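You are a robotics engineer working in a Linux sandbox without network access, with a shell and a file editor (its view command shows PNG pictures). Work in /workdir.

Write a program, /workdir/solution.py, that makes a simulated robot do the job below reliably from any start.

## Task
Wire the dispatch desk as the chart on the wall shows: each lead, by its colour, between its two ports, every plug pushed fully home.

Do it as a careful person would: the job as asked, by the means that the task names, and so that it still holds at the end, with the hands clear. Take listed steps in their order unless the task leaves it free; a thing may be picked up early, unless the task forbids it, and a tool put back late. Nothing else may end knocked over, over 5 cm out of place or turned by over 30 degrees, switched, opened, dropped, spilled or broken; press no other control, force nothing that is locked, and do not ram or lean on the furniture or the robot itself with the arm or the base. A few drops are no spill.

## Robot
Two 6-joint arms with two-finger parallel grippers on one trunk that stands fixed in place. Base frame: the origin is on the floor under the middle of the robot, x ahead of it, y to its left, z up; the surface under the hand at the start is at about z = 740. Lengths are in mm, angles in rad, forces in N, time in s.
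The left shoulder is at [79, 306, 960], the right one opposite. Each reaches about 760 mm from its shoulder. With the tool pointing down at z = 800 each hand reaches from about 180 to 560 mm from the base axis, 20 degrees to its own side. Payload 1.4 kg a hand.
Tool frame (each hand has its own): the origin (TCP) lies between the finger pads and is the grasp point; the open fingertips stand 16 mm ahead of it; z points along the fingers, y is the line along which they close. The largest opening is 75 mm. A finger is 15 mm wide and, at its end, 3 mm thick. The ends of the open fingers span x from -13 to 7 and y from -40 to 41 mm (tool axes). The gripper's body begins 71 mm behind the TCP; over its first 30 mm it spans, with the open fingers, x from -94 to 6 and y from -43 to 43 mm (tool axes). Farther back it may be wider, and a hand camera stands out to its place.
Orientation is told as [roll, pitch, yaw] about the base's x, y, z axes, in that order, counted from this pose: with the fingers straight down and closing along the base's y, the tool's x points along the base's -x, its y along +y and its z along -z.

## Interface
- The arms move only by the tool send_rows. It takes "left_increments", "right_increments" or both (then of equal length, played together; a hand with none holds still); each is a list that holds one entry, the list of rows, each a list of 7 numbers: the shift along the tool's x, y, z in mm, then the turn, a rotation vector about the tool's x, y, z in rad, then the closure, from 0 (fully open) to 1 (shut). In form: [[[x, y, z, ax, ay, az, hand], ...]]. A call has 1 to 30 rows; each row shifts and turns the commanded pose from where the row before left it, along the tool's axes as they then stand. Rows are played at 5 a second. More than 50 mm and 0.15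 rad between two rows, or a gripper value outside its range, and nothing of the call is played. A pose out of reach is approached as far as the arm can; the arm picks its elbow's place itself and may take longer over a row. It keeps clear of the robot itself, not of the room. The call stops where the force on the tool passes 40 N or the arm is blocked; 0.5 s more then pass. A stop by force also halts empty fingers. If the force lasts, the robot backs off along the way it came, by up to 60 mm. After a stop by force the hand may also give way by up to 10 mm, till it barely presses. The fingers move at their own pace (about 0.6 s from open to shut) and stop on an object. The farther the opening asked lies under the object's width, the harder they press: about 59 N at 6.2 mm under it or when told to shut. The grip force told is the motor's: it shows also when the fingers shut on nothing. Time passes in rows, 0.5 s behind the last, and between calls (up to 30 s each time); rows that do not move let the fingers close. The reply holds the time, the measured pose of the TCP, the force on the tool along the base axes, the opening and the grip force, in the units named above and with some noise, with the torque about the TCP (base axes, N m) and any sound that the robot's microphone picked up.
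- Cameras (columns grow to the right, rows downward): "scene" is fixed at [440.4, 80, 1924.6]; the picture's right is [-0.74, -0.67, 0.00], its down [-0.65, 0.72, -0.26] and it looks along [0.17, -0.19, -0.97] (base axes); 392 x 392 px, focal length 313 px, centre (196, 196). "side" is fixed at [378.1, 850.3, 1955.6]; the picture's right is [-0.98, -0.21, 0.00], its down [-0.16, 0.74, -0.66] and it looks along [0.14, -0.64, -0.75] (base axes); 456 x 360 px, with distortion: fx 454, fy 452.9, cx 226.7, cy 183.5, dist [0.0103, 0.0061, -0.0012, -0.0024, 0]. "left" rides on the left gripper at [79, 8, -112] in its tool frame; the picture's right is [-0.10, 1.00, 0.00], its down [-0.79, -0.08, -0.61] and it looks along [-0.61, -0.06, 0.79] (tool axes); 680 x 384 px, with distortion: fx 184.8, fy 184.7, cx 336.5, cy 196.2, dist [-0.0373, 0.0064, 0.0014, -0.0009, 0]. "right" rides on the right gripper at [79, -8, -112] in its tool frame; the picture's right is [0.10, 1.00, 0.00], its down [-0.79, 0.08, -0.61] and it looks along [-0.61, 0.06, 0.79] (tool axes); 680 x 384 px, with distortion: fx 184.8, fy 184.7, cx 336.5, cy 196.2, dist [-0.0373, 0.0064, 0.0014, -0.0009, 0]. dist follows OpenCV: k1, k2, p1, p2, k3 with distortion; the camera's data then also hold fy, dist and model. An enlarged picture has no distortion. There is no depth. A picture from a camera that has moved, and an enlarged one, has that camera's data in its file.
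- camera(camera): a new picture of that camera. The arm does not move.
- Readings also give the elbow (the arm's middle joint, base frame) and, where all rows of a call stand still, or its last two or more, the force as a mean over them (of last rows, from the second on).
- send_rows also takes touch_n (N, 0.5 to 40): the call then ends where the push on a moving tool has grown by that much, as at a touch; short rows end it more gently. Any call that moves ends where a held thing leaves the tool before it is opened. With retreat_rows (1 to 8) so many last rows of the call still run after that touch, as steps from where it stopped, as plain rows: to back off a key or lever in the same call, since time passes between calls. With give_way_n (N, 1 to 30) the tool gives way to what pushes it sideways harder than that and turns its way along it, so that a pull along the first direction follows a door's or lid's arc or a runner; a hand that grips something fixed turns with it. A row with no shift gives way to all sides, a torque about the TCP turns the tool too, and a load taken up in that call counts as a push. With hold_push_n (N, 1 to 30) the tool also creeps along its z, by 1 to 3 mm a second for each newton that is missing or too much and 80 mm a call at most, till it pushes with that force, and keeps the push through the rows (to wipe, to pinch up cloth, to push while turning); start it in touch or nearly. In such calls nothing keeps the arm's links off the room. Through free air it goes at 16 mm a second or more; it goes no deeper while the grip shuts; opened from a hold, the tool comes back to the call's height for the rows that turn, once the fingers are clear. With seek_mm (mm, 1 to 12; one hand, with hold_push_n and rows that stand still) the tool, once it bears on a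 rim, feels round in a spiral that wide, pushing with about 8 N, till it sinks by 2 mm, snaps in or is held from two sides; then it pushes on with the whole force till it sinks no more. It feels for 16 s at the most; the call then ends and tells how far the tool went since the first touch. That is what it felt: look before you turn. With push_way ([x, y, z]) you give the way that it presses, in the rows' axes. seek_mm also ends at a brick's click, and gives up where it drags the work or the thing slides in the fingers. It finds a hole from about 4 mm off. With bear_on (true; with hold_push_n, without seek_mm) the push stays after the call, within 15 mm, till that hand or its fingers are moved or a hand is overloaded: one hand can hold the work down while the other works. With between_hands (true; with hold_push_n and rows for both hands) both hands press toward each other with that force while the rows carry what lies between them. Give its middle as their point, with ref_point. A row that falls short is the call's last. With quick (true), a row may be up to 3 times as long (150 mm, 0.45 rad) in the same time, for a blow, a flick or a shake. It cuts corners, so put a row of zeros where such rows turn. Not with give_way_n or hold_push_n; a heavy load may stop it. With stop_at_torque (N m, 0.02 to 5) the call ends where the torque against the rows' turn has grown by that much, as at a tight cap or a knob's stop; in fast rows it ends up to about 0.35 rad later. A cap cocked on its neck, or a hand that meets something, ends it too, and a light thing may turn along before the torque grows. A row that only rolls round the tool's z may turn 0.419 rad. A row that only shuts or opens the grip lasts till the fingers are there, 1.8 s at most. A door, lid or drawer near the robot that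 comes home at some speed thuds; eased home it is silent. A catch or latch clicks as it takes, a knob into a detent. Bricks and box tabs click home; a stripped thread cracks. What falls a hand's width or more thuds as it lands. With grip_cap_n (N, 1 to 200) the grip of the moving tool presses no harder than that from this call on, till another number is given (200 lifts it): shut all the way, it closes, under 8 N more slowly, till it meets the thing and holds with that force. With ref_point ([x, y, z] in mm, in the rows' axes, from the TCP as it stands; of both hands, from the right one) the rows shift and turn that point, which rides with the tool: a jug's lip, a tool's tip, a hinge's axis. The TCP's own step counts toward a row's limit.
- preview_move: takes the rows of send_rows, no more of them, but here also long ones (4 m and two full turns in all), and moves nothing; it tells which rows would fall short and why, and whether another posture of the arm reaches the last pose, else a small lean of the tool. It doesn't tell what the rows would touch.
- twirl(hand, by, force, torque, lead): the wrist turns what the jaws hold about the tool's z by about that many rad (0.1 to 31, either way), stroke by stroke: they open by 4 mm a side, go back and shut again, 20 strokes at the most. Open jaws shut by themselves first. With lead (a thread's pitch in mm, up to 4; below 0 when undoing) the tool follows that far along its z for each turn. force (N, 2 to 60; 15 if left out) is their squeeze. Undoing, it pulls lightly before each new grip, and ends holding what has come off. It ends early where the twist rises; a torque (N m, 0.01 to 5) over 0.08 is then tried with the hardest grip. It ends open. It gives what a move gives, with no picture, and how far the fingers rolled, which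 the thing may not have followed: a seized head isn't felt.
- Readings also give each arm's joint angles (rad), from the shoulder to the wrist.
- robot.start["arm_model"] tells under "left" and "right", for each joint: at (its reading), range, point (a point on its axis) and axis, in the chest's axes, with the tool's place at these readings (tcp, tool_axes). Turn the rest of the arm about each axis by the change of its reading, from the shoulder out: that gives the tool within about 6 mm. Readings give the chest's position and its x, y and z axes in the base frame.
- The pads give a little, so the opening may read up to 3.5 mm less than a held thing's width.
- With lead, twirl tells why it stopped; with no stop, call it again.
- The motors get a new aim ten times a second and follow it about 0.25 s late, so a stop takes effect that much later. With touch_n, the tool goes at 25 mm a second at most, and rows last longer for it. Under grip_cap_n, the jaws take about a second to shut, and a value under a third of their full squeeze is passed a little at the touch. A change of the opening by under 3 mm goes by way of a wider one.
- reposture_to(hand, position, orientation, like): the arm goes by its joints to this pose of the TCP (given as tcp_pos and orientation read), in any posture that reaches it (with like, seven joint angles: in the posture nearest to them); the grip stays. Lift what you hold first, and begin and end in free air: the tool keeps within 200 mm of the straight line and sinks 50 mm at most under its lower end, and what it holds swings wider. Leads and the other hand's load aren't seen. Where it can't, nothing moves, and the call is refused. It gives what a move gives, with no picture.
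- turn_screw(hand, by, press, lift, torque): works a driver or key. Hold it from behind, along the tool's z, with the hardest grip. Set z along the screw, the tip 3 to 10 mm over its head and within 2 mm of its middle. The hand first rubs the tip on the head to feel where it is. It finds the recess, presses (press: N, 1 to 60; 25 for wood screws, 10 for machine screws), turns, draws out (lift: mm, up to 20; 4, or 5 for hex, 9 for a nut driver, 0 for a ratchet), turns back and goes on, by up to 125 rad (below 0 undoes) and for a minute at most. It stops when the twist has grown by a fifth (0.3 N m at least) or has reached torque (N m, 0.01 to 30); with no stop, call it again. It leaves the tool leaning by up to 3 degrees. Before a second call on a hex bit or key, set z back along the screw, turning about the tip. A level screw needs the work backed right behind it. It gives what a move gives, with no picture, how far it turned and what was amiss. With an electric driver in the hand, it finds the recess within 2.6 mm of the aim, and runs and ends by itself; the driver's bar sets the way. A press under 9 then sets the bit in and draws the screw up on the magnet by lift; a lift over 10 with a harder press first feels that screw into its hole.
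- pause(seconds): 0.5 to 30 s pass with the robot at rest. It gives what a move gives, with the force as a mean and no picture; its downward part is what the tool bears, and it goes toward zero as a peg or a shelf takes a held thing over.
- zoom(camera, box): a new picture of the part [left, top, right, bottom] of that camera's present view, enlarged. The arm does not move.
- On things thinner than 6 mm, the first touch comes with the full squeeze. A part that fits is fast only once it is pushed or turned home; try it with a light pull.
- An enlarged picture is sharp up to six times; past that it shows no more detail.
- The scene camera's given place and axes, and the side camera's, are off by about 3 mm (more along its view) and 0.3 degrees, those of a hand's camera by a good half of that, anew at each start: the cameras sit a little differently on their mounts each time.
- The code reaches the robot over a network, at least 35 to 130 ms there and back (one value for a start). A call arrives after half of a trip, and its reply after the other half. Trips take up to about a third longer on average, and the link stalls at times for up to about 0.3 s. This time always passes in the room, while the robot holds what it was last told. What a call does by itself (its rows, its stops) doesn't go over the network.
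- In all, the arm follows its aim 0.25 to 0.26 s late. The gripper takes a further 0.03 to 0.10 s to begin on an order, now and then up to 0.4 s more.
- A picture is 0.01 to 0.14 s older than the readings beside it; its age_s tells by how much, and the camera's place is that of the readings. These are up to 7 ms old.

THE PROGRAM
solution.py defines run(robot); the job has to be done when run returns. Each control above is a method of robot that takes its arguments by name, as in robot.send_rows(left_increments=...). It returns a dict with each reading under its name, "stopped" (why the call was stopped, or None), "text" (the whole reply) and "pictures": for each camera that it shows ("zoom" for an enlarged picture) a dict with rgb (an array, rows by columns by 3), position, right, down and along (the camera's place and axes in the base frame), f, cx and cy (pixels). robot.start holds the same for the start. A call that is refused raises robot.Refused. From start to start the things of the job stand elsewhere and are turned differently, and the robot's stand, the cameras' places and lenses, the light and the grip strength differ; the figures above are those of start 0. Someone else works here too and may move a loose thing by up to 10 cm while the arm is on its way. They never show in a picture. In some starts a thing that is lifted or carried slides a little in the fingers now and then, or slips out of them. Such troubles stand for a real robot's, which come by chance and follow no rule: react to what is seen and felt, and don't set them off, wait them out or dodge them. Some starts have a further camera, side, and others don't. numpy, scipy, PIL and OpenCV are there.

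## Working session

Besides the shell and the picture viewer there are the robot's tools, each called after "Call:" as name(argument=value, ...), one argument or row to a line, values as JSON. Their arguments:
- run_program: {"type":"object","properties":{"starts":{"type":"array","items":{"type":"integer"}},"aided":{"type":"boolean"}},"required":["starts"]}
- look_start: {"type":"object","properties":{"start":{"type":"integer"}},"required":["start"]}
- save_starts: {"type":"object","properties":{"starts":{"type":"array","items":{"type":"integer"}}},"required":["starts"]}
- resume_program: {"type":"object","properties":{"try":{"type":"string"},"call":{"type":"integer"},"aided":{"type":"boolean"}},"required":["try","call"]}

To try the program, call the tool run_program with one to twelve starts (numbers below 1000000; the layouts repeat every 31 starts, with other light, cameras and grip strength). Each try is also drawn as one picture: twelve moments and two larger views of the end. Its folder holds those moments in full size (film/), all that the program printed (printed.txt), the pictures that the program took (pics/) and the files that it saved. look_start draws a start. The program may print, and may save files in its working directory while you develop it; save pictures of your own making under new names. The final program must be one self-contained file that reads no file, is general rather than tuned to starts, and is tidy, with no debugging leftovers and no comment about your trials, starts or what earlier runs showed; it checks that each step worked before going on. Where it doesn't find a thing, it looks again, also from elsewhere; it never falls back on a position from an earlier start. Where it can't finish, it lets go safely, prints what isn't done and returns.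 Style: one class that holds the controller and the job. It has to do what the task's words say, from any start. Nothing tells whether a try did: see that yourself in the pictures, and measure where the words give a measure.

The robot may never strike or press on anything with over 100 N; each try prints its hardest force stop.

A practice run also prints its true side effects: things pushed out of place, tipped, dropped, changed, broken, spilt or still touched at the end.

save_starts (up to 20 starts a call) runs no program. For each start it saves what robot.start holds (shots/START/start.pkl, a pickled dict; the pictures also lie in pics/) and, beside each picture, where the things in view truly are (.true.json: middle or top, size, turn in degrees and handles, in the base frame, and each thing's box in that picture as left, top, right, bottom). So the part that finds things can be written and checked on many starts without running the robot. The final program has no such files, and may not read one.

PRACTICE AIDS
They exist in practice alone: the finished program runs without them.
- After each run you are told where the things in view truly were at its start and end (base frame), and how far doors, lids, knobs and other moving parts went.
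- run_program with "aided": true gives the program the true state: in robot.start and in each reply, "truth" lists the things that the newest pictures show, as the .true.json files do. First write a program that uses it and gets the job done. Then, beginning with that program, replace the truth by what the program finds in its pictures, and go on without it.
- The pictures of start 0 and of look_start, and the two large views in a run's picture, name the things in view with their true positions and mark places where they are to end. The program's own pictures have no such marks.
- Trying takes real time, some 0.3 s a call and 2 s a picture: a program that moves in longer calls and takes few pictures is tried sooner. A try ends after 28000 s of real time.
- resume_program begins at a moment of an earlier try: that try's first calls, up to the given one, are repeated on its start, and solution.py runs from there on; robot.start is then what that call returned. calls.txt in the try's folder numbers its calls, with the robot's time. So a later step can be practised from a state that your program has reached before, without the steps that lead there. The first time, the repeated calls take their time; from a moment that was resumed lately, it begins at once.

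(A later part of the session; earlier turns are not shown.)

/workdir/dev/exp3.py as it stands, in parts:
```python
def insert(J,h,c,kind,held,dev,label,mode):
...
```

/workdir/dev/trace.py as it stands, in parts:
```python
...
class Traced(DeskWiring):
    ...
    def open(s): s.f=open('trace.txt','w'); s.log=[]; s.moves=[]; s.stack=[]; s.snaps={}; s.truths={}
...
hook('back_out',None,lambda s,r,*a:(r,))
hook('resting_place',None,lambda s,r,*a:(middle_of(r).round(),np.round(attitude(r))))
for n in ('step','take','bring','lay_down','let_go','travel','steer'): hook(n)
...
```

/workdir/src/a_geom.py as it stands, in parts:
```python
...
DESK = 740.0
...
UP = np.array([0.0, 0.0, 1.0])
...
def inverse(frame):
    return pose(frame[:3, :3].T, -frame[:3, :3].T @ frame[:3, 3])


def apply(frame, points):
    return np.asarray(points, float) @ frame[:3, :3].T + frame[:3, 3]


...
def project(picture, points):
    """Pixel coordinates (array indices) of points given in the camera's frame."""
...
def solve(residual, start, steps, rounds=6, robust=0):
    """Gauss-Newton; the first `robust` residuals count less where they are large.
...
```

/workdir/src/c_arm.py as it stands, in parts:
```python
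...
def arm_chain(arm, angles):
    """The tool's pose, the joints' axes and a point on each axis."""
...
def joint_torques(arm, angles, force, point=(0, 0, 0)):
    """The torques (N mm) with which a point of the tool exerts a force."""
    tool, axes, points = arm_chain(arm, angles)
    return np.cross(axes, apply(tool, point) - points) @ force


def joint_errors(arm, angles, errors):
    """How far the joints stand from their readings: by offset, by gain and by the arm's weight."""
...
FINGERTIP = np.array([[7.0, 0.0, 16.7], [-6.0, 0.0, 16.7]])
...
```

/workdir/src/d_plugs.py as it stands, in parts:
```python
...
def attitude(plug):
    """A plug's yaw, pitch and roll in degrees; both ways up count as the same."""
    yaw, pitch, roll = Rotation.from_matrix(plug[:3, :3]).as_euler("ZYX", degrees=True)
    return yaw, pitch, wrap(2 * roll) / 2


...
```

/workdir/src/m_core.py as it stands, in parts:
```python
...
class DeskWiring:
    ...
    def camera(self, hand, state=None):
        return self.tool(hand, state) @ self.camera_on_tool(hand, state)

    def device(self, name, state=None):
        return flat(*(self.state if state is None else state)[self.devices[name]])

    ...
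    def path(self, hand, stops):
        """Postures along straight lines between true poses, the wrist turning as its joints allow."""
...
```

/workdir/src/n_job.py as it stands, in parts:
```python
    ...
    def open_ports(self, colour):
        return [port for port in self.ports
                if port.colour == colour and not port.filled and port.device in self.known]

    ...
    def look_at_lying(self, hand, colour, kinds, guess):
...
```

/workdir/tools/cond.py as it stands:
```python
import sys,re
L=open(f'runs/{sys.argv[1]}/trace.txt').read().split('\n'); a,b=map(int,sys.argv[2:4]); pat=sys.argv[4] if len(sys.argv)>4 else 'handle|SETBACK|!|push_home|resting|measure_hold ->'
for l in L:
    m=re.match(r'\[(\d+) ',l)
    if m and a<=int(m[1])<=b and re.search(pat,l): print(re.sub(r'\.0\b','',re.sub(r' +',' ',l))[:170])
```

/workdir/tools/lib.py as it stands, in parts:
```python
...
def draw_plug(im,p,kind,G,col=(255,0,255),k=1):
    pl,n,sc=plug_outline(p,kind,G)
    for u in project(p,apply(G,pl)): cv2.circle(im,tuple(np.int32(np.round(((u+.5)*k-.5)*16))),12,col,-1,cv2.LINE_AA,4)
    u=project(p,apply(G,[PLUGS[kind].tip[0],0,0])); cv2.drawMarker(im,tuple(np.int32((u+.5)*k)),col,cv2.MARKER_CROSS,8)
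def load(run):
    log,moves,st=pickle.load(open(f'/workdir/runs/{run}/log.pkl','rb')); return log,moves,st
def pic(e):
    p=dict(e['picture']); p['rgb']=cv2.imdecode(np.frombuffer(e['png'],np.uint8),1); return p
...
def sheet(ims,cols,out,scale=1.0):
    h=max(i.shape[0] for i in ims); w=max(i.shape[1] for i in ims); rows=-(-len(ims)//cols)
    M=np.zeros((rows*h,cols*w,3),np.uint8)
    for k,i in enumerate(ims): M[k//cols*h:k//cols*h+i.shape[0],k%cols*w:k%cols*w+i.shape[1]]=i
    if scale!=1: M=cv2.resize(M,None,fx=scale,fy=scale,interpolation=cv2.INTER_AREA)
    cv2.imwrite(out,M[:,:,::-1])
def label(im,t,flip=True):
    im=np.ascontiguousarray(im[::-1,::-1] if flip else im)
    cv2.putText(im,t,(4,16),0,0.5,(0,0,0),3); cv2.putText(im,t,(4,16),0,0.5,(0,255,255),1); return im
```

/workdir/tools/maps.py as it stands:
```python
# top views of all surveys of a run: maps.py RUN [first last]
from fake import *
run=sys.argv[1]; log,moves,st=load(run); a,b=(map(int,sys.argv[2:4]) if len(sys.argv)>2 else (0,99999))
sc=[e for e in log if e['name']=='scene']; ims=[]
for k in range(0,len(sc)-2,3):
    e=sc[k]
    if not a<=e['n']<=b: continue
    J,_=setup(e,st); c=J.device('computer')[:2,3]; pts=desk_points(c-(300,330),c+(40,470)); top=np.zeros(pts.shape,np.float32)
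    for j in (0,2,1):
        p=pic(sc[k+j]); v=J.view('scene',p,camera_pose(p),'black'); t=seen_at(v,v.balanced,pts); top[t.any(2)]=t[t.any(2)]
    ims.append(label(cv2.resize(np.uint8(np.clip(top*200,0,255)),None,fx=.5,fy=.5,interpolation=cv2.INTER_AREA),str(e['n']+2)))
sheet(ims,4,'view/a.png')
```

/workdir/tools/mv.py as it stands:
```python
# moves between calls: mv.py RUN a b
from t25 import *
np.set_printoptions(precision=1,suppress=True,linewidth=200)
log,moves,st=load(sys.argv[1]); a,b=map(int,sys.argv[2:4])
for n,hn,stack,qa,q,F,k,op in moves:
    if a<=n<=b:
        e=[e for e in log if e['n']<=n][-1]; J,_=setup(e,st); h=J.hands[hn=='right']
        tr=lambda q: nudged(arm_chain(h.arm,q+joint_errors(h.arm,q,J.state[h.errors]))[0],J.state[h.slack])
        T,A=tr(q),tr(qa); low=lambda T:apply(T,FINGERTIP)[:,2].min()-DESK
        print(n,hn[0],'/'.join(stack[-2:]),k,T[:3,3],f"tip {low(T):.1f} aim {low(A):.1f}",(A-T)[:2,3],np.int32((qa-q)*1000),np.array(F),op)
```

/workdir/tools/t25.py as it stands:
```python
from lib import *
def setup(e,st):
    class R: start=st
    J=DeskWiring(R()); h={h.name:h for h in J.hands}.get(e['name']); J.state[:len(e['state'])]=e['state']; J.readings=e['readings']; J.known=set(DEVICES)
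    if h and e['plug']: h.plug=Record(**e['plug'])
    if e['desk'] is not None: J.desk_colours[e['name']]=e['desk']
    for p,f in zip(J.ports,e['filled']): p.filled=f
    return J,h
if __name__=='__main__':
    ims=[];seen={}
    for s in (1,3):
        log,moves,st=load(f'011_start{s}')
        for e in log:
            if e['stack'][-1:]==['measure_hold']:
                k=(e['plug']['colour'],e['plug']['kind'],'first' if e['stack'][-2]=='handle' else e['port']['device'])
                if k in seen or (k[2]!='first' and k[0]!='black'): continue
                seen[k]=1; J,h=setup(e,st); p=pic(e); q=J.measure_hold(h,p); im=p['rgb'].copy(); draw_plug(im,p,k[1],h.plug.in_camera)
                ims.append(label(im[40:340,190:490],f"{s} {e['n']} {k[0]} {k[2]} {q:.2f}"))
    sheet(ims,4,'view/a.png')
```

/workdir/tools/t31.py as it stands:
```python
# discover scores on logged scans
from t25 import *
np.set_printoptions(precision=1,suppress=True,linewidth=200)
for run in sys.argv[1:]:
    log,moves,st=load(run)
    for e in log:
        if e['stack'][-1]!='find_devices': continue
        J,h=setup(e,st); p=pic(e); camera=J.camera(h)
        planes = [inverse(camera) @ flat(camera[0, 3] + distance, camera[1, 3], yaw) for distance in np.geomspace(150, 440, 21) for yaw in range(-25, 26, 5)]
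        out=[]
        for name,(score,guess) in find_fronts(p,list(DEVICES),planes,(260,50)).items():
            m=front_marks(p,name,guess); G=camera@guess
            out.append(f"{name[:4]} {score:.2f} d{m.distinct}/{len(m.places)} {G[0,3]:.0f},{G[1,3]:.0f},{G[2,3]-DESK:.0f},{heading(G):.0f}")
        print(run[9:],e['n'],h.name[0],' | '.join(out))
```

```bash
cd /workdir && cat > tools/t36.py <<'E'
from t25 import *
for run in sys.argv[1:]:
    log,moves,st=load(run); out=pickle.load(open(f'runs/{run}/out.pkl','rb')); last=None
    for o in out:
        e=log[o['k']]; J,h=setup(e,st); p=pic(e); m=Record(**o['m']); j=o['j']
        def res(x):
            s=J.state.copy(); s[h.errors[:6]]+=x
            return np.r_[((project(p,apply(inverse(J.camera(h,s))@J.device(o['name']),m.places))-m.pixels)/m.doubt[:,None]).ravel(),x/0.02]
        x=solve(res,np.zeros(6),np.full(6,1e-4),4,2*len(m.places))[0]*1000
        if (o['hand'],j)!=last: print('\n',run[9:],o['hand'][0],j,end=': '); last=(o['hand'],j)
        print(f"{(o['q']-o['q0'])[j]*1000:.0f}>{x[j]:.1f}"+(f"({x[0]:.0f})" if j else ''),end=' ')
E
python tools/t36.py 015_start4 015_start7
```

```text
 4 l 0: 21>42.2 13>2.0 1>2.1 -8>47.3 -23>47.3 -21>44.9 -19>42.9 -16>42.0 -15>42.9 -7>42.0 -4>42.0 6>41.8 
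 4 l 1: 13>1.0(47) -0>-2.4(46) 
 4 l 2: -2>-10.1(45) -2>-10.7(44) 
 4 l 3: 6>-23.9(45) -2>-23.5(44) 
 4 l 4: 32>38.6(44) 25>39.2(44) 11>38.6(43) -31>37.7(44) -30>36.5(45) -18>37.8(45) -7>37.0(46) 15>37.3(45) 
 4 l 5: 35>55.4(47) 28>54.0(44) 3>54.0(43) -38>56.0(44) -28>55.8(44) -21>55.5(45) -7>55.3(45) 11>55.9(45) 
 4 r 0: 22>0.5 11>4.8 0>4.9 -7>1.9 -24>4.5 -21>1.7 -18>0.6 -17>0.0 -12>-0.3 -9>0.0 -3>-0.3 8>0.4 
 4 r 1: 12>0.1(4) -2>-1.5(3) 
 4 r 2: 3>-0.6(5) -9>0.5(2) 
 4 r 3: 7>1.3(2) -11>1.4(3) 
 4 r 4: 36>-6.1(2) 26>-4.2(2) 1>-2.8(4) -31>-4.8(1) -32>-3.6(4) -19>-4.8(3) -8>-5.3(3) 14>-4.4(2) 
 4 r 5: 33>0.4(5) 24>0.8(3) 2>1.5(4) -36>1.6(3) -27>0.6(4) -19>0.9(4) -10>0.2(3) 10>1.2(3) 
 7 l 0: 23>-4.8 16>-0.9 2>1.2 -6>1.5 -21>1.4 -20>-0.2 -17>-2.2 -15>-2.4 -8>-2.2 -9>1.1 -5>-2.1 8>-3.4 
 7 l 1: 8>1.6(1) -8>1.9(0) 
 7 l 2: 2>-3.0(0) 1>-1.9(0) 
 7 l 3: 0>4.3(4) -1>0.6(1) 
 7 l 4: 38>6.6(2) 26>6.7(1) 7>9.2(1) -28>7.9(0) -27>7.3(4) -12>6.4(2) 0>7.5(2) 20>6.9(1) 
 7 l 5: 40>-1.0(0) 27>1.5(2) 12>0.5(3) -31>1.0(1) -22>0.3(2) -14>-0.6(2) -2>-0.6(1) 22>0.9(3) 
 7 r 0: 24>-2.2 11>2.6 1>4.0 -10>3.7 -23>3.3 -21>1.8 -19>-0.9 -15>-0.9 -11>-1.1 -7>-0.7 -3>-1.6 7>-1.5 
 7 r 1: 5>-0.2(2) -9>-0.8(3) 
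 7 r 2: 4>-4.2(2) 2>-3.3(-1) 
 7 r 3: 13>4.1(-0) -0>5.0(2) 
 7 r 4: 38>-2.5(-0) 25>-3.1(0) 10>-2.6(-0) -36>-1.1(1) -30>-1.4(1) -18>-2.1(-0) -10>-2.0(2) 17>-3.5(0) 
 7 r 5: 36>-2.7(-0) 28>-1.2(-1) 6>-0.7(2) -39>-1.2(1) -29>-1.8(1) -22>-3.1(2) -6>-2.3(2) 16>-2.5(1) 
```

```bash
cd /workdir; python tools/mv.py 014_start4 237 252 | cut -d' ' -f1,3,4- | sed -E 's/\[[^]]*\]//; s/\[[^]]*\]//; s/\[[^]]*\]//'; for s in 4 5 6 7; do python tools/cond.py 014_start$s 0 9999 'handle|look_at_lying|descend|grip -> 0|SETBACK' | awk '/handle/{if(c)print l; l=$1" "$4" "$6$7$9$10" "$12; c=0} /CROWDED|SETBACK.*(lie|close)/{c=1} /look_at/{sub(/.*-> /,""); gsub(/\[[^]]*,[^]]*\]/,""); sub(/\[[^]]*\]/,""); l=l" "$0} /descend/{l=l" d"$5} /grip/{l=l" W"$6" z"$8} END{if(c)print l}' | tr -d "'" | sed -E 's/TRUE +yaw/T/; s/ +/ /g; s/CROWDED/C/' | cut -c1-125; echo; done
```

```text
237 take/travel 31  tip 48.8 aim 45.0   [ 0.2 -0.2 -0.5] 40.1
239 descend/steer 5  tip 33.1 aim 29.3   [ 0.1 -0.6  0.9] 1.9
240 descend/steer 4  tip 23.0 aim 19.8   [-0.3 -0.2  1.1] 1.9
241 descend/steer 3  tip 16.2 aim 14.9   [-0.7  0.6  0.6] 1.9
242 descend/steer 3  tip 15.9 aim 11.5   [-0.2 -0.1  0.6] 1.9
243 descend/steer 3  tip 13.7 aim 7.9   [ 1.9 -3.6  0.4] 1.9
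244 descend/steer 3  tip 13.6 aim 4.3   [ 1.5 -1.7  1.5] 1.9
245 take/descend 2  tip 14.0 aim 10.6   [ 2.1 -3.5 -0.5] 1.9
246 handle/take 2  tip 13.8 aim 16.6   [ 0.9 -0.4 -0.4] 1.9
247 take/grip 4  tip 14.0 aim 16.6   [ 0.5 -1.9 -0.4] 19.9
248 descend/steer 3  tip 13.3 aim 12.5   [0.9 0.3 1.1] 19.9
249 descend/steer 3  tip 13.1 aim 8.8   [ 0.  -0.7  1.7] 19.9
250 descend/steer 3  tip 12.9 aim 5.3   [ 0.8 -0.9  2.7] 19.9
251 take/descend 2  tip 13.2 aim 9.8   [-0.7 -0.4  1.9] 19.9
252 take/grip 4  tip 13.7 aim 9.8   [-0.9 -0.2 -0.5] 0.0
[211 yellow (right,46,19,0) 54 net 0.98 [-113. -11. -1.] T 66 tilt 78 
[219 yellow (right,40,23,0) 100 net 0.91 [-114. -10. -0.] T 66 tilt 78 
[227 yellow (right,46,19,0) 150 net 0.95 [-113. -11. -0.] T 66 tilt 78 
[235 yellow (left,40,19,0) C net 0.79 [-87. 1. 0.] T -87 tilt 90 d1.6 d7.7 W0 z13.7
[279 white (right,20,23,0) C usb_c 0.85 [-70. -1. 1.] T -70 tilt 90 cpu 1.5
[612 white (left,40,7,0) C usb_c 0.76 [-80. 7. -5.] T -81 tilt 90 cpu 1.3 d-5.3 d6.1 W0 z3.7

[58 yellow (left,40,23,0) C net 0.92 [-105. -0. -2.] T -104 tilt 90 d-4.4 d0.4 W13.1 z-0.4
[167 green (left,40,19,0) C usb_a 0.95 [-75. -1. -2.] T -75 tilt 90 d-2.6 d6.4 W0 z8.1

[62 black (right,20,7,0) C barrel 0.74 [102. 20. -1.] T 104 tilt 90 d-2.1 d5.9 W0 z12.4
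[120 red (right,20,14,0) C barrel 0.66 [94. -7. 4.] T -86 tilt 90 d0.1 d8.1 W0 z12.3
[176 black (right,0,14,0) C barrel 0.75 [78. -4. 13.] T -101 tilt 90 d-1.1 d8.9 W0 z11.5
[298 yellow (left,40,19,0) 0 net 0.96 [-102. 3. -1.] T -101 tilt 90 d4.2 W0 z5.2
[316 yellow (left,46,19,0) 54 net 0.96 [-101. 2. -1.] T -101 tilt 90 d5.3 W0 z6
[333 yellow (left,40,23,0) 100 net 0.97 [-102. 3. -1.] T -101 tilt 90 d4 W0 z5.2
[351 yellow (left,46,19,0) 150 net 0.96 [-103. 2. -1.] T -102 tilt 90 d5.1 W0 z5.9
[369 yellow (left,40,23,0) 196 net 0.97 [-102. 3. -1.] T -102 tilt 90 d4.6 W0 z5.2
[410 yellow (left,40,19,0) 0 net 0.96 [-81. 2. -1.] T -80 tilt 90 d5.7 W0 z6.5
[454 yellow (left,40,19,0) 0 net 0.95 [-72. 2. -1.] T -72 tilt 90 d6.2 W0 z6.8
[471 yellow (left,46,23,0) 142 net 0.96 [-76. 1. -1.] T -75 tilt 90 d7.4 W0 z8.2
[488 yellow (left,40,23,0) 196 net 0.95 [-76. 2. -1.] T -76 tilt 90 d4.4 W0 z5.4
[543 red (right,20,23,0) C barrel 0.99 [103. -1. 7.] T 96 tilt 88 d0.7 d-0.2 W10.5 z4.3 d-0.5
[608 white (left,40,14,0) 125 usb_c 0.86 [-91. 1. -1.] T -91 tilt 90 cpu 1.4 d4.8 W0 z5.5

[23 black (right,40,19,0) 0 barrel 0 [66. 0. 0.] T 89 tilt 90 
[32 black (right,46,19,0) 54 barrel 0 [66. 0. 0.] T 89 tilt 90 
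[40 yellow (right,40,19,0) 0 net 0 [68. 0. 0.] T 90 tilt 90 
[48 black (left,40,19,0) 0 barrel 0.92 [-88. -2. -4.] T -91 tilt 90 d0.5 W10.7 z0.5 d13.8 d0.4 W0.8 z0.4 d0.6 W0.5 z0.6
[225 yellow (right,46,19,0) 6 net 0 [69. 0. 0.] T 91 tilt 90 
[235 yellow (right,40,23,0) 53 net 0 [68. 0. 0.] T 91 tilt 90 
[245 yellow (right,0,23,0) 124 net 0.67 [-96. 17. -89.] T 1 tilt 89 d-7.1 W0 z-7.5
[261 yellow (right,0,19,0) 177 net 0.67 [-96. 12. -0.] T 1 tilt 89 d-6.9 W0 z-6.8
[278 yellow (right,-20,23,0) 218 net 0.64 [-95. -3. -8.] T 1 tilt 89 d-7.1 W0 z-6.8
[294 yellow (right,0,14,0) C net 0.66 [-95. 25. -88.] T 1 tilt 89 d-8.6 d-4.3 W0 z-10.1
[316 yellow (right,40,19,14) 301 net 0.47 [-93. 2. -5.] T 1 tilt 89 
[326 yellow (right,0,23,0) 131 net 0.65 [-93. 9. -88.] T 1 tilt 89 d-4 W0 z-3
[343 yellow (right,-20,19,0) 179 net 0.55 [-94. -3. -5.] T 1 tilt 89 
[351 yellow (right,-20,23,0) 329 net 0.64 [-96. -4. -2.] T 1 tilt 89 d-7.4 W0 z-8
```

```bash
cd /workdir && cat > tools/hv.py <<'E'
# hv.py RUN:n ... : first hover picture at or after call n, with the fit
from t25 import *
ims=[]
for a in sys.argv[1:]:
    run,n=a.split(':'); log,moves,st=load(run); e=[e for e in log if e['n']>=int(n) and e['stack'][-1]=='look_at_lying'][0]
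    J,h=setup(e,st); p=pic(e); J.close_view=lambda *a:p; col=e['port']['colour']
    f=J.look_at_lying(h,col,{q.kind for q in J.open_ports(col)},e['guess']); im=p['rgb'].copy(); draw_plug(im,p,f.kind,inverse(J.camera(h))@f.pose)
    ims.append(label(im[:,90:590],f"{run[9:]}:{e['n']} m{f.merit:.2f} {np.round(attitude(f.pose))}"))
sheet(ims,4,'view/a.png',float(os.environ.get('S',0.75)))
E
python tools/hv.py 014_start4:211 014_start4:235 014_start4:612 014_start5:167 014_start6:62 014_start6:120 014_start6:298 014_start7:23;  python tools/cond.py 014_start7 0 24 'discover|find_dev|register'; python tools/cond.py 014_start6 0 24 'find_dev'; python tools/cond.py 014_start6 298 308 'look_at'
```

```text
[7 12] discover -> {'power', 'printer', 'computer'} cpu 8.3
[15 39] discover -> {'scale', 'power', 'printer', 'computer'} cpu 5.5
[19 54] find_devices -> [486. 298.5 3.5] [494.9 148.4 3.6] [505.9 -26.4 3.6] [ 464.4 -232.8 -6.6] cpu 16.7
[23 60] register [486. 298.5 3.5] [494.9 148.4 3.6] [505.9 -26.4 3.6] [ 464.4 -232.8 -6.6]
[23 60] register -> [484.4 292.4 2.5] [490.8 142.5 2.7] [499. -32.4 2.6] [ 473.9 -228. -6.5] 
[19 52] find_devices -> [437.8 162.9 18.9] [460.8 19. 0.8] [ 462.9 -155.9 0.6] [ 452.7 -326.5 -1.3] cpu 17.8
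[301 460] look_at_lying -> net 0.96 [ 268.3 -222.5 743.8] [-102. 3. -1.] TRUE [300, -227, 746] yaw -101 tilt 90 
```

View /workdir/view/a.png

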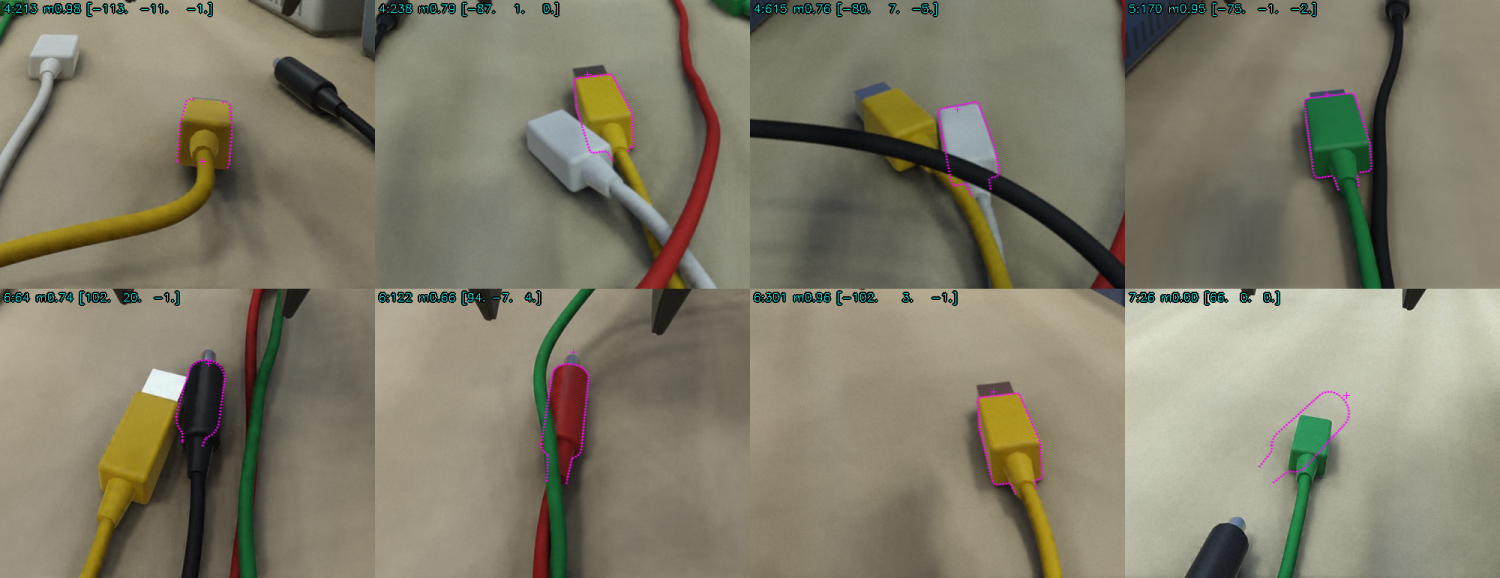

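```bash
cd /workdir && python tools/mv.py 014_start6 302 310 | cut -d' ' -f1,4- | sed -E 's/\[[^]]*\]//';  python tools/mv.py 014_start5 171 185 | cut -d' ' -f1,4- | sed -E 's/\[[^]]*\]//'; python - <<'E'
import sys; sys.path.insert(0,'tools')
from t25 import *
np.set_printoptions(precision=1,suppress=True,linewidth=200)
for run in ('014_start7','015_start7'):
  log,moves,st=load(run)
  for e in log:
    if e['n']<=20 and e['n']>8:
        J,h=setup(e,st); print(e['n'],e['name'][0],e['stack'][-1][:8],np.degrees(J.state[J.hands[1].errors[:6]]),*[J.state[p] for p in J.devices.values()])
E
python tools/t31.py 014_start7 | head -2
```

```text
302 5  tip 19.2 aim 24.2 [ 1.2 -1.5] [-1 -7 -7  9 -8  0] [ 1.2 -2.5 -1. ] 24.3
303 4  tip 19.2 aim 15.5 [0.9 1.3] [ 2  5  5 -8 -1 -2] [ 0.5 -0.2  0.7] 24.3
304 4  tip 10.7 aim 6.9 [0.8 1.4] [ 3  7  2 -4  2 -2] [-0.4  0.7  1.7] 24.3
305 3  tip 7.1 aim 2.1 [0.7 2. ] [ 2 10 -1  0  0 -2] [-0.5  0.   0.5] 24.3
306 3  tip 4.7 aim -1.4 [0.9 1.9] [ 2 13 -2 -1 -2 -2] [-0.6  1.1  1.2] 24.3
307 3  tip 4.2 aim -4.9 [0.2 3.4] [ 2 16  1 -3 -4 -2] [-1.4  1.8  1.6] 24.3
308 2  tip 5.0 aim 1.3 [1.2 1.9] [ 3  8 -3  3  0  0] [ 0.  -0.2  1.3] 24.3
309 4  tip 5.2 aim 1.3 [0.8 2.4] [ 2  7 -1  5 -2  0] [0.3 0.3 0.7] 0.0
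310 4  tip 5.1 aim 1.3 [1.2 2.6] [ 2  8 -6 12 -5  0] [0.9 0.2 1. ] 20.1
171 4  tip 30.9 aim 28.4 [-0.9 -0.7] [-4  4  2 -8 -9 -5] [-0.4  1.4  1. ] 1.4
172 4  tip 24.2 aim 19.0 [-2.6  0.3] [ -5   6   8 -10  -9  -7] [ 0.6  0.4 -0.4] 1.4
173 4  tip 18.5 aim 12.7 [-3.2  1.3] [-5  7  6 -3 -8 -7] [-0.6 -0.6  0.5] 1.4
174 3  tip 12.3 aim 8.9 [-2.2  0. ] [-4  7 -5  7 -4 -2] [ 0.2  0.5 -0.1] 1.4
175 3  tip 8.9 aim 5.3 [-1.8 -0.7] [-3  9 -5  2 -1 -1] [-0.1 -0.5  1. ] 1.4
176 3  tip 7.4 aim 1.8 [-1.7  0.3] [-2  9  3 -9  0  0] [-1.6  1.6  1.3] 1.4
177 3  tip 7.4 aim -1.6 [-2.4  1.6] [ -1  12  15 -24   1   0] [-1.9  2.5  2.4] 1.4
178 2  tip 9.7 aim 4.5 [-1.4  2.1] [  0   4  11 -10   0   0] [-0.7  0.3  0.9] 1.4
179 2  tip 8.9 aim 10.4 [-1.   1.2] [ 0 -9 14 -6  3  1] [ 0.7  0.  -1.1] 1.4
180 4  tip 8.6 aim 10.4 [-0.7  0.7] [ 0 -8 11 -6  3  2] [ 0.  -0.4 -0.9] 23.5
181 3  tip 8.2 aim 7.0 [-1.3  1.4] [ 0 -3 12 -8  4 -1] [ 1.3 -1.3  0.2] 23.5
182 3  tip 7.9 aim 3.4 [-2.1  2. ] [  1   3  12 -10   6  -3] [ 0.4 -0.5  1.3] 23.5
183 3  tip 7.4 aim -0.1 [-3.5  2.4] [-1 10  5 -1  2 -3] [ 0.2 -0.7  1.8] 23.5
184 2  tip 8.0 aim 4.4 [-1.8  0.7] [-1  5  3 -2  0 -1] [ 0.6  0.1 -0.1] 23.5
185 4  tip 8.1 aim 4.4 [-1.7  1. ] [-1  5  1  0  0 -1] [-0.6  0.9  0.1] 0.0
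9 l find_dev [0. 0. 0. 0. 0. 0.] [481.5 294.9   1.9] [486.  145.    2.1] [492.6 -30.1   2. ] [0. 0. 0.]
11 l find_dev [0. 0. 0. 0. 0. 0.] [484.6 297.    3.1] [492.5 147.    3.3] [502.6 -27.9   3.2] [0. 0. 0.]
14 r find_dev [0. 0. 0. 0. 0. 0.] [486.  298.5   3.5] [494.9 148.4   3.6] [505.9 -26.4   3.6] [0. 0. 0.]
15 r discover [0. 0. 0. 0. 0. 0.] [486.  298.5   3.5] [494.9 148.4   3.6] [505.9 -26.4   3.6] [0. 0. 0.]
17 r find_dev [ 1.8 -0.3 -2.2  1.5  5.4  3.3] [486.  298.5   3.5] [494.9 148.4   3.6] [505.9 -26.4   3.6] [ 464.4 -232.8   -6.6]
19 r find_dev [ 1.8 -0.3 -2.2  1.5  5.4  3.3] [486.  298.5   3.5] [494.9 148.4   3.6] [505.9 -26.4   3.6] [ 464.4 -232.8   -6.6]
9 l find_dev [0. 0. 0. 0. 0. 0.] [481.6 294.9   1.9] [486.1 145.    2.1] [492.5 -30.1   1.9] [0. 0. 0.]
11 l find_dev [0. 0. 0. 0. 0. 0.] [484.7 296.7   3. ] [492.4 146.8   3.2] [502.1 -28.1   3.1] [0. 0. 0.]
14 r find_dev [0. 0. 0. 0. 0. 0.] [486.3 298.    3.3] [494.9 147.9   3.5] [505.5 -26.9   3.4] [0. 0. 0.]
15 r discover [0. 0. 0. 0. 0. 0.] [486.3 298.    3.3] [494.9 147.9   3.5] [505.5 -26.9   3.4] [0. 0. 0.]
17 r find_dev [-0.2  1.9 -3.7 -2.7 -0.6 -5. ] [485.7 281.9   0.9] [488.  132.3   1.1] [491.2 -42.8   1. ] [ 494.6 -208.     1. ]
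19 r find_dev [-0.3  0.5 -3.5 -1.4 -0.3 -4.1] [485.7 275.9   0. ] [485.7 126.4   0.2] [486.2 -48.8   0.1] [ 486.9 -213.8    0.2]
7 4 l prin 0.74 d8/22 450,285,-31,-0 | powe 0.67 d12/25 450,136,-27,-0 | comp 0.61 d8/8 463,-43,-33,-0 | scal 0.40 d1/1 441,-75,-14,10
7 9 l prin 0.26 d0/0 683,218,15,-5 | powe 0.71 d12/26 484,143,0,-0 | comp 0.41 d3/3 493,-28,-4,-0 | scal 0.37 d0/0 474,29,8,-0
```

```bash
cd /workdir && cat > tools/t37.py <<'E'
from t25 import *
np.set_printoptions(precision=0,suppress=True,linewidth=200)
for run in sys.argv[1:]:
    log,moves,st=load(run); J,_=setup(log[-1],st); out=''
    for h in J.hands:
        R=[];F=[]
        for n,hn,stack,qa,q,f,k,op in moves:
            z=apply(arm_chain(h.arm,q+joint_errors(h.arm,q,J.state[h.errors]))[0],FINGERTIP)[:,2].min()-DESK
            if hn==h.name and stack[-1] in('steer','travel') and z>18:
                s=np.sign(joint_torques(h.arm,q,-UP,(0,0,16))); R.append(((qa-q)*s)[1:5]*1000); F.append(f[2])
        out+=f" {h.name[0]} n{len(R)} p95 {np.percentile(R,95,axis=0)} p99 {np.percentile(R,99,axis=0)} Fz {np.percentile(F,99):.1f}"
    print(run[9:],out)
E
python tools/t37.py 013_start{0,1,2,3} 014_start{4,5,6,7}; python tools/maps.py 014_start5 400 999;  python tools/cond.py 014_start5 330 9999 'handle|SETBACK|!.*stop|push_home|resting' | sed -E 's/ cpu.*//; s/resting_place/rest/; s/push_home/push/' | tr -d "'" | cut -c1-110
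```

```text
0  l n41 p95 [14.  9.  9.  6.] p99 [17. 12. 12.  8.] Fz 1.5 r n96 p95 [10.  6.  9.  8.] p99 [12.  8. 10.  9.] Fz 1.8
1  l n157 p95 [11.  7. 10.  9.] p99 [14. 12. 14. 12.] Fz 1.8 r n6 p95 [11.  2.  9.  4.] p99 [12.  3. 11.  4.] Fz 1.3
2  l n71 p95 [12. 14. 12.  8.] p99 [15. 19. 14. 12.] Fz 1.3 r n80 p95 [11.  7. 10.  6.] p99 [13. 10. 16.  7.] Fz 1.4
3  l n24 p95 [11.  7. 12.  5.] p99 [12. 12. 13.  6.] Fz 1.3 r n102 p95 [9. 6. 9. 8.] p99 [16. 10. 13. 11.] Fz 1.6
4  l n59 p95 [10.  5.  8.  8.] p99 [11.  8. 10.  9.] Fz 1.5 r n166 p95 [10.  4.  8.  7.] p99 [11.  7. 12. 10.] Fz 1.1
5  l n95 p95 [12. 14.  8.  8.] p99 [15. 16. 10.  9.] Fz 1.5 r n128 p95 [12.  8.  8.  8.] p99 [13. 12. 13. 12.] Fz 1.4
6  l n46 p95 [10.  7.  9.  8.] p99 [11. 11. 13.  9.] Fz 1.1 r n110 p95 [ 8.  6. 10.  7.] p99 [ 9.  9. 14. 10.] Fz 1.4
7  l n65 p95 [13.  7. 10.  7.] p99 [20. 10. 43.  8.] Fz 1.6 r n118 p95 [9. 8. 8. 7.] p99 [12. 12. 10.  9.] Fz 1.6
[346 508] push -> True 
[352 517] handle red printer (right, 46, 0, 23, 0) 10 22 [282. 49.] 82
[376 552] rest -> [363. 106. 746.] [40. 0. 0.]
[385 568] SETBACK the red plug did not go into the printer
[391 577] handle red printer (left, 40, 0, 19, 0) 10 0 [367. 104.] 3
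[422 615] push -> True 
[428 622] handle red power (left, 40, 0, 19, 0) 10 0 [264. -60.] -99
[458 665] push -> True 
[464 673] handle white scale (right, 0, 0, 14, 0) 10 115 [ 240. -218.] -94
[475 695] rest -> [ 319. -250. 745.] [-60. 0. 0.]
[488 716] handle white scale (right, 40, 0, 19, 0) 10 0 [ 316. -254.] -62
[517 756] push -> False 
[539 781] push -> False 
[562 807] push -> False 
[564 809] rest -> [ 341. -250. 745.] [-60. 0. 0.]
[573 826] SETBACK the white plug did not go into the scale
[579 833] handle white scale (right, 40, 0, 19, 0) 10 8 [ 340. -249.] -27
[607 870] push -> False 
[627 893] push -> False 
[652 920] push -> False 
[654 922] rest -> [ 362. -268. 745.] [-40. 0. 0.]
[668 943] SETBACK the white plug did not go into the scale
[674 950] handle white scale (right, 40, 0, 19, 0) 10 0 [ 352. -267.] -9
[702 988] push -> False 
[711 1000] rest -> [ 351. -268. 745.] [-40. 0. 0.]
```

View /workdir/view/a.png

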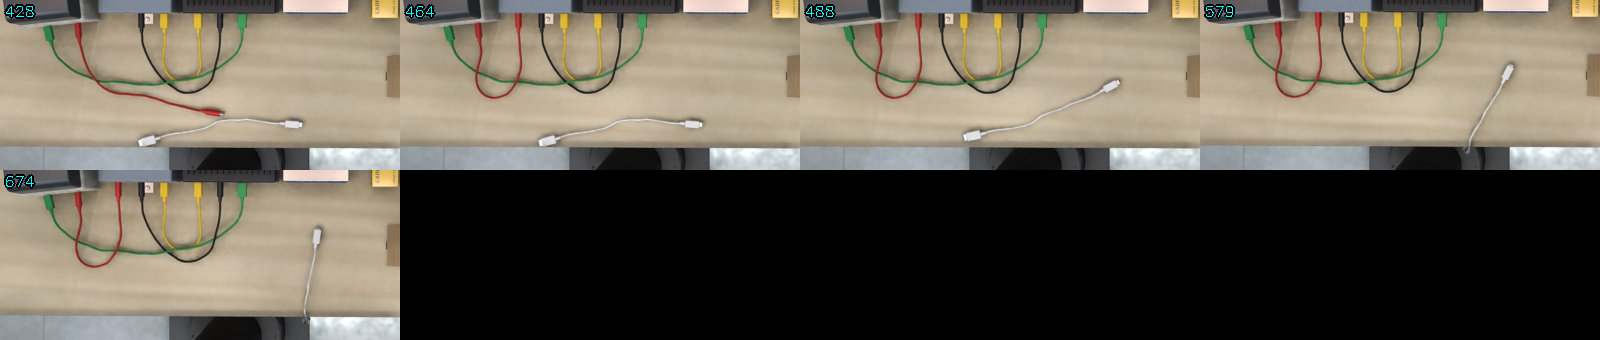

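```bash
cd /workdir && ls && wc -l src/*.py && cat src/a_geom.py
```

```text
__pycache__
build.sh
cache
dev
old
pics
runs
shots
solution.py
src
start0
tools
view
  130 src/a_geom.py
  205 src/b_faces.py
  114 src/c_arm.py
  347 src/d_plugs.py
  345 src/m_core.py
  681 src/n_job.py
 1822 total
"""Wires the dispatch desk: finds each plug, carries it to its port and pushes it home."""

import re
from functools import lru_cache
from itertools import combinations, permutations, product
from types import SimpleNamespace as Record

import cv2
import numpy as np
from scipy import ndimage
from scipy.spatial.transform import Rotation

DESK = 740.0
HANDS = ("left", "right")
UP = np.array([0.0, 0.0, 1.0])
TOOL_DOWN = np.diag([-1.0, 1.0, -1.0])


# ------------------------------------------------------------------------------ poses and cameras

def pose(rotation=None, place=(0, 0, 0)):
    """A rigid pose as a 4 x 4 matrix."""
    result = np.eye(4)
    if rotation is not None:
        result[:3, :3] = rotation
    result[:3, 3] = place
    return result


def inverse(frame):
    return pose(frame[:3, :3].T, -frame[:3, :3].T @ frame[:3, 3])


def apply(frame, points):
    return np.asarray(points, float) @ frame[:3, :3].T + frame[:3, 3]


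def turn(vector):
    return cv2.Rodrigues(np.asarray(vector, float))[0]


def turn_vector(rotation):
    return Rotation.from_matrix(rotation).as_rotvec()


def about(axis, degrees):
    return turn(np.eye(3)["xyz".index(axis)] * np.radians(degrees))


def wrap(degrees):
    return (degrees + 180.0) % 360.0 - 180.0


def heading(frame):
    """The direction of a frame's x axis seen from above, in degrees."""
    return np.degrees(np.arctan2(frame[1, 0], frame[0, 0]))


def flat(x, y, yaw, z=DESK):
    return pose(about("z", yaw), (x, y, z))


def shifted(frame, shift):
    return pose(frame[:3, :3], frame[:3, 3] + shift)


def nudged(frame, twist):
    """The frame shifted and turned about its own origin, both along the outer axes."""
    return pose(turn(twist[3:]) @ frame[:3, :3], frame[:3, 3] + twist[:3])


def twist_between(start, goal):
    return np.r_[goal[:3, 3] - start[:3, 3], turn_vector(goal[:3, :3] @ start[:3, :3].T)]


def spread(millimetres, degrees):
    """Standard deviations of a twist."""
    return np.r_[np.ones(3) * millimetres, np.ones(3) * np.radians(degrees)]


def camera_pose(picture):
    axes = np.column_stack([picture["right"], picture["down"], picture["along"]])
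    return pose(Rotation.from_matrix(axes).as_matrix(), picture["position"])


def project(picture, points):
    """Pixel coordinates (array indices) of points given in the camera's frame."""
    depth = np.maximum(points[..., 2], 1.0)
    x, y = points[..., 0] / depth, points[..., 1] / depth
    if "dist" in picture:
        k1, k2, p1, p2, k3 = picture["dist"]
        r2 = np.minimum(x * x + y * y, 9.0)
        gain = 1 + r2 * (k1 + r2 * (k2 + r2 * k3))
        x, y = (x * gain + 2 * p1 * x * y + p2 * (r2 + 2 * x * x),
                y * gain + p1 * (r2 + 2 * y * y) + 2 * p2 * x * y)
    return np.stack([picture["cx"] - 0.5 + picture["f"] * x,
                     picture["cy"] - 0.5 + picture.get("fy", picture["f"]) * y], -1)


def in_picture(picture, pixels, margin=1.0):
    rows, columns = picture["rgb"].shape[:2]
    return ((pixels >= margin) & (pixels <= np.array([columns, rows]) - 1 - margin)).all(-1)


def sample(image, pixels, interpolation=cv2.INTER_LINEAR):
    """The image's values at a two-dimensional array of pixel coordinates."""
    pixels = np.clip(pixels, -9, 9999).astype(np.float32)
    return cv2.remap(image, pixels[..., 0], pixels[..., 1], interpolation,
                     borderMode=cv2.BORDER_REPLICATE)


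def blur(image, sigma):
    return cv2.GaussianBlur(image, (0, 0), sigma)


def solve(residual, start, steps, rounds=6, robust=0):
    """Gauss-Newton; the first `robust` residuals count less where they are large.

    Returns the solution and its information matrix.
    """
    x = np.array(start, float)
    for _ in range(rounds):
        error = residual(x)
        slopes = np.column_stack([(residual(x + step) - error) / step.sum()
                                  for step in np.diag(steps)])
        weight = np.ones(len(error))
        weight[:robust] = 1 / (1 + (error[:robust] / 2) ** 2)
        information = slopes.T @ (weight[:, None] * slopes)
        x -= np.linalg.solve(information, slopes.T @ (weight * error))
    return x, information
```

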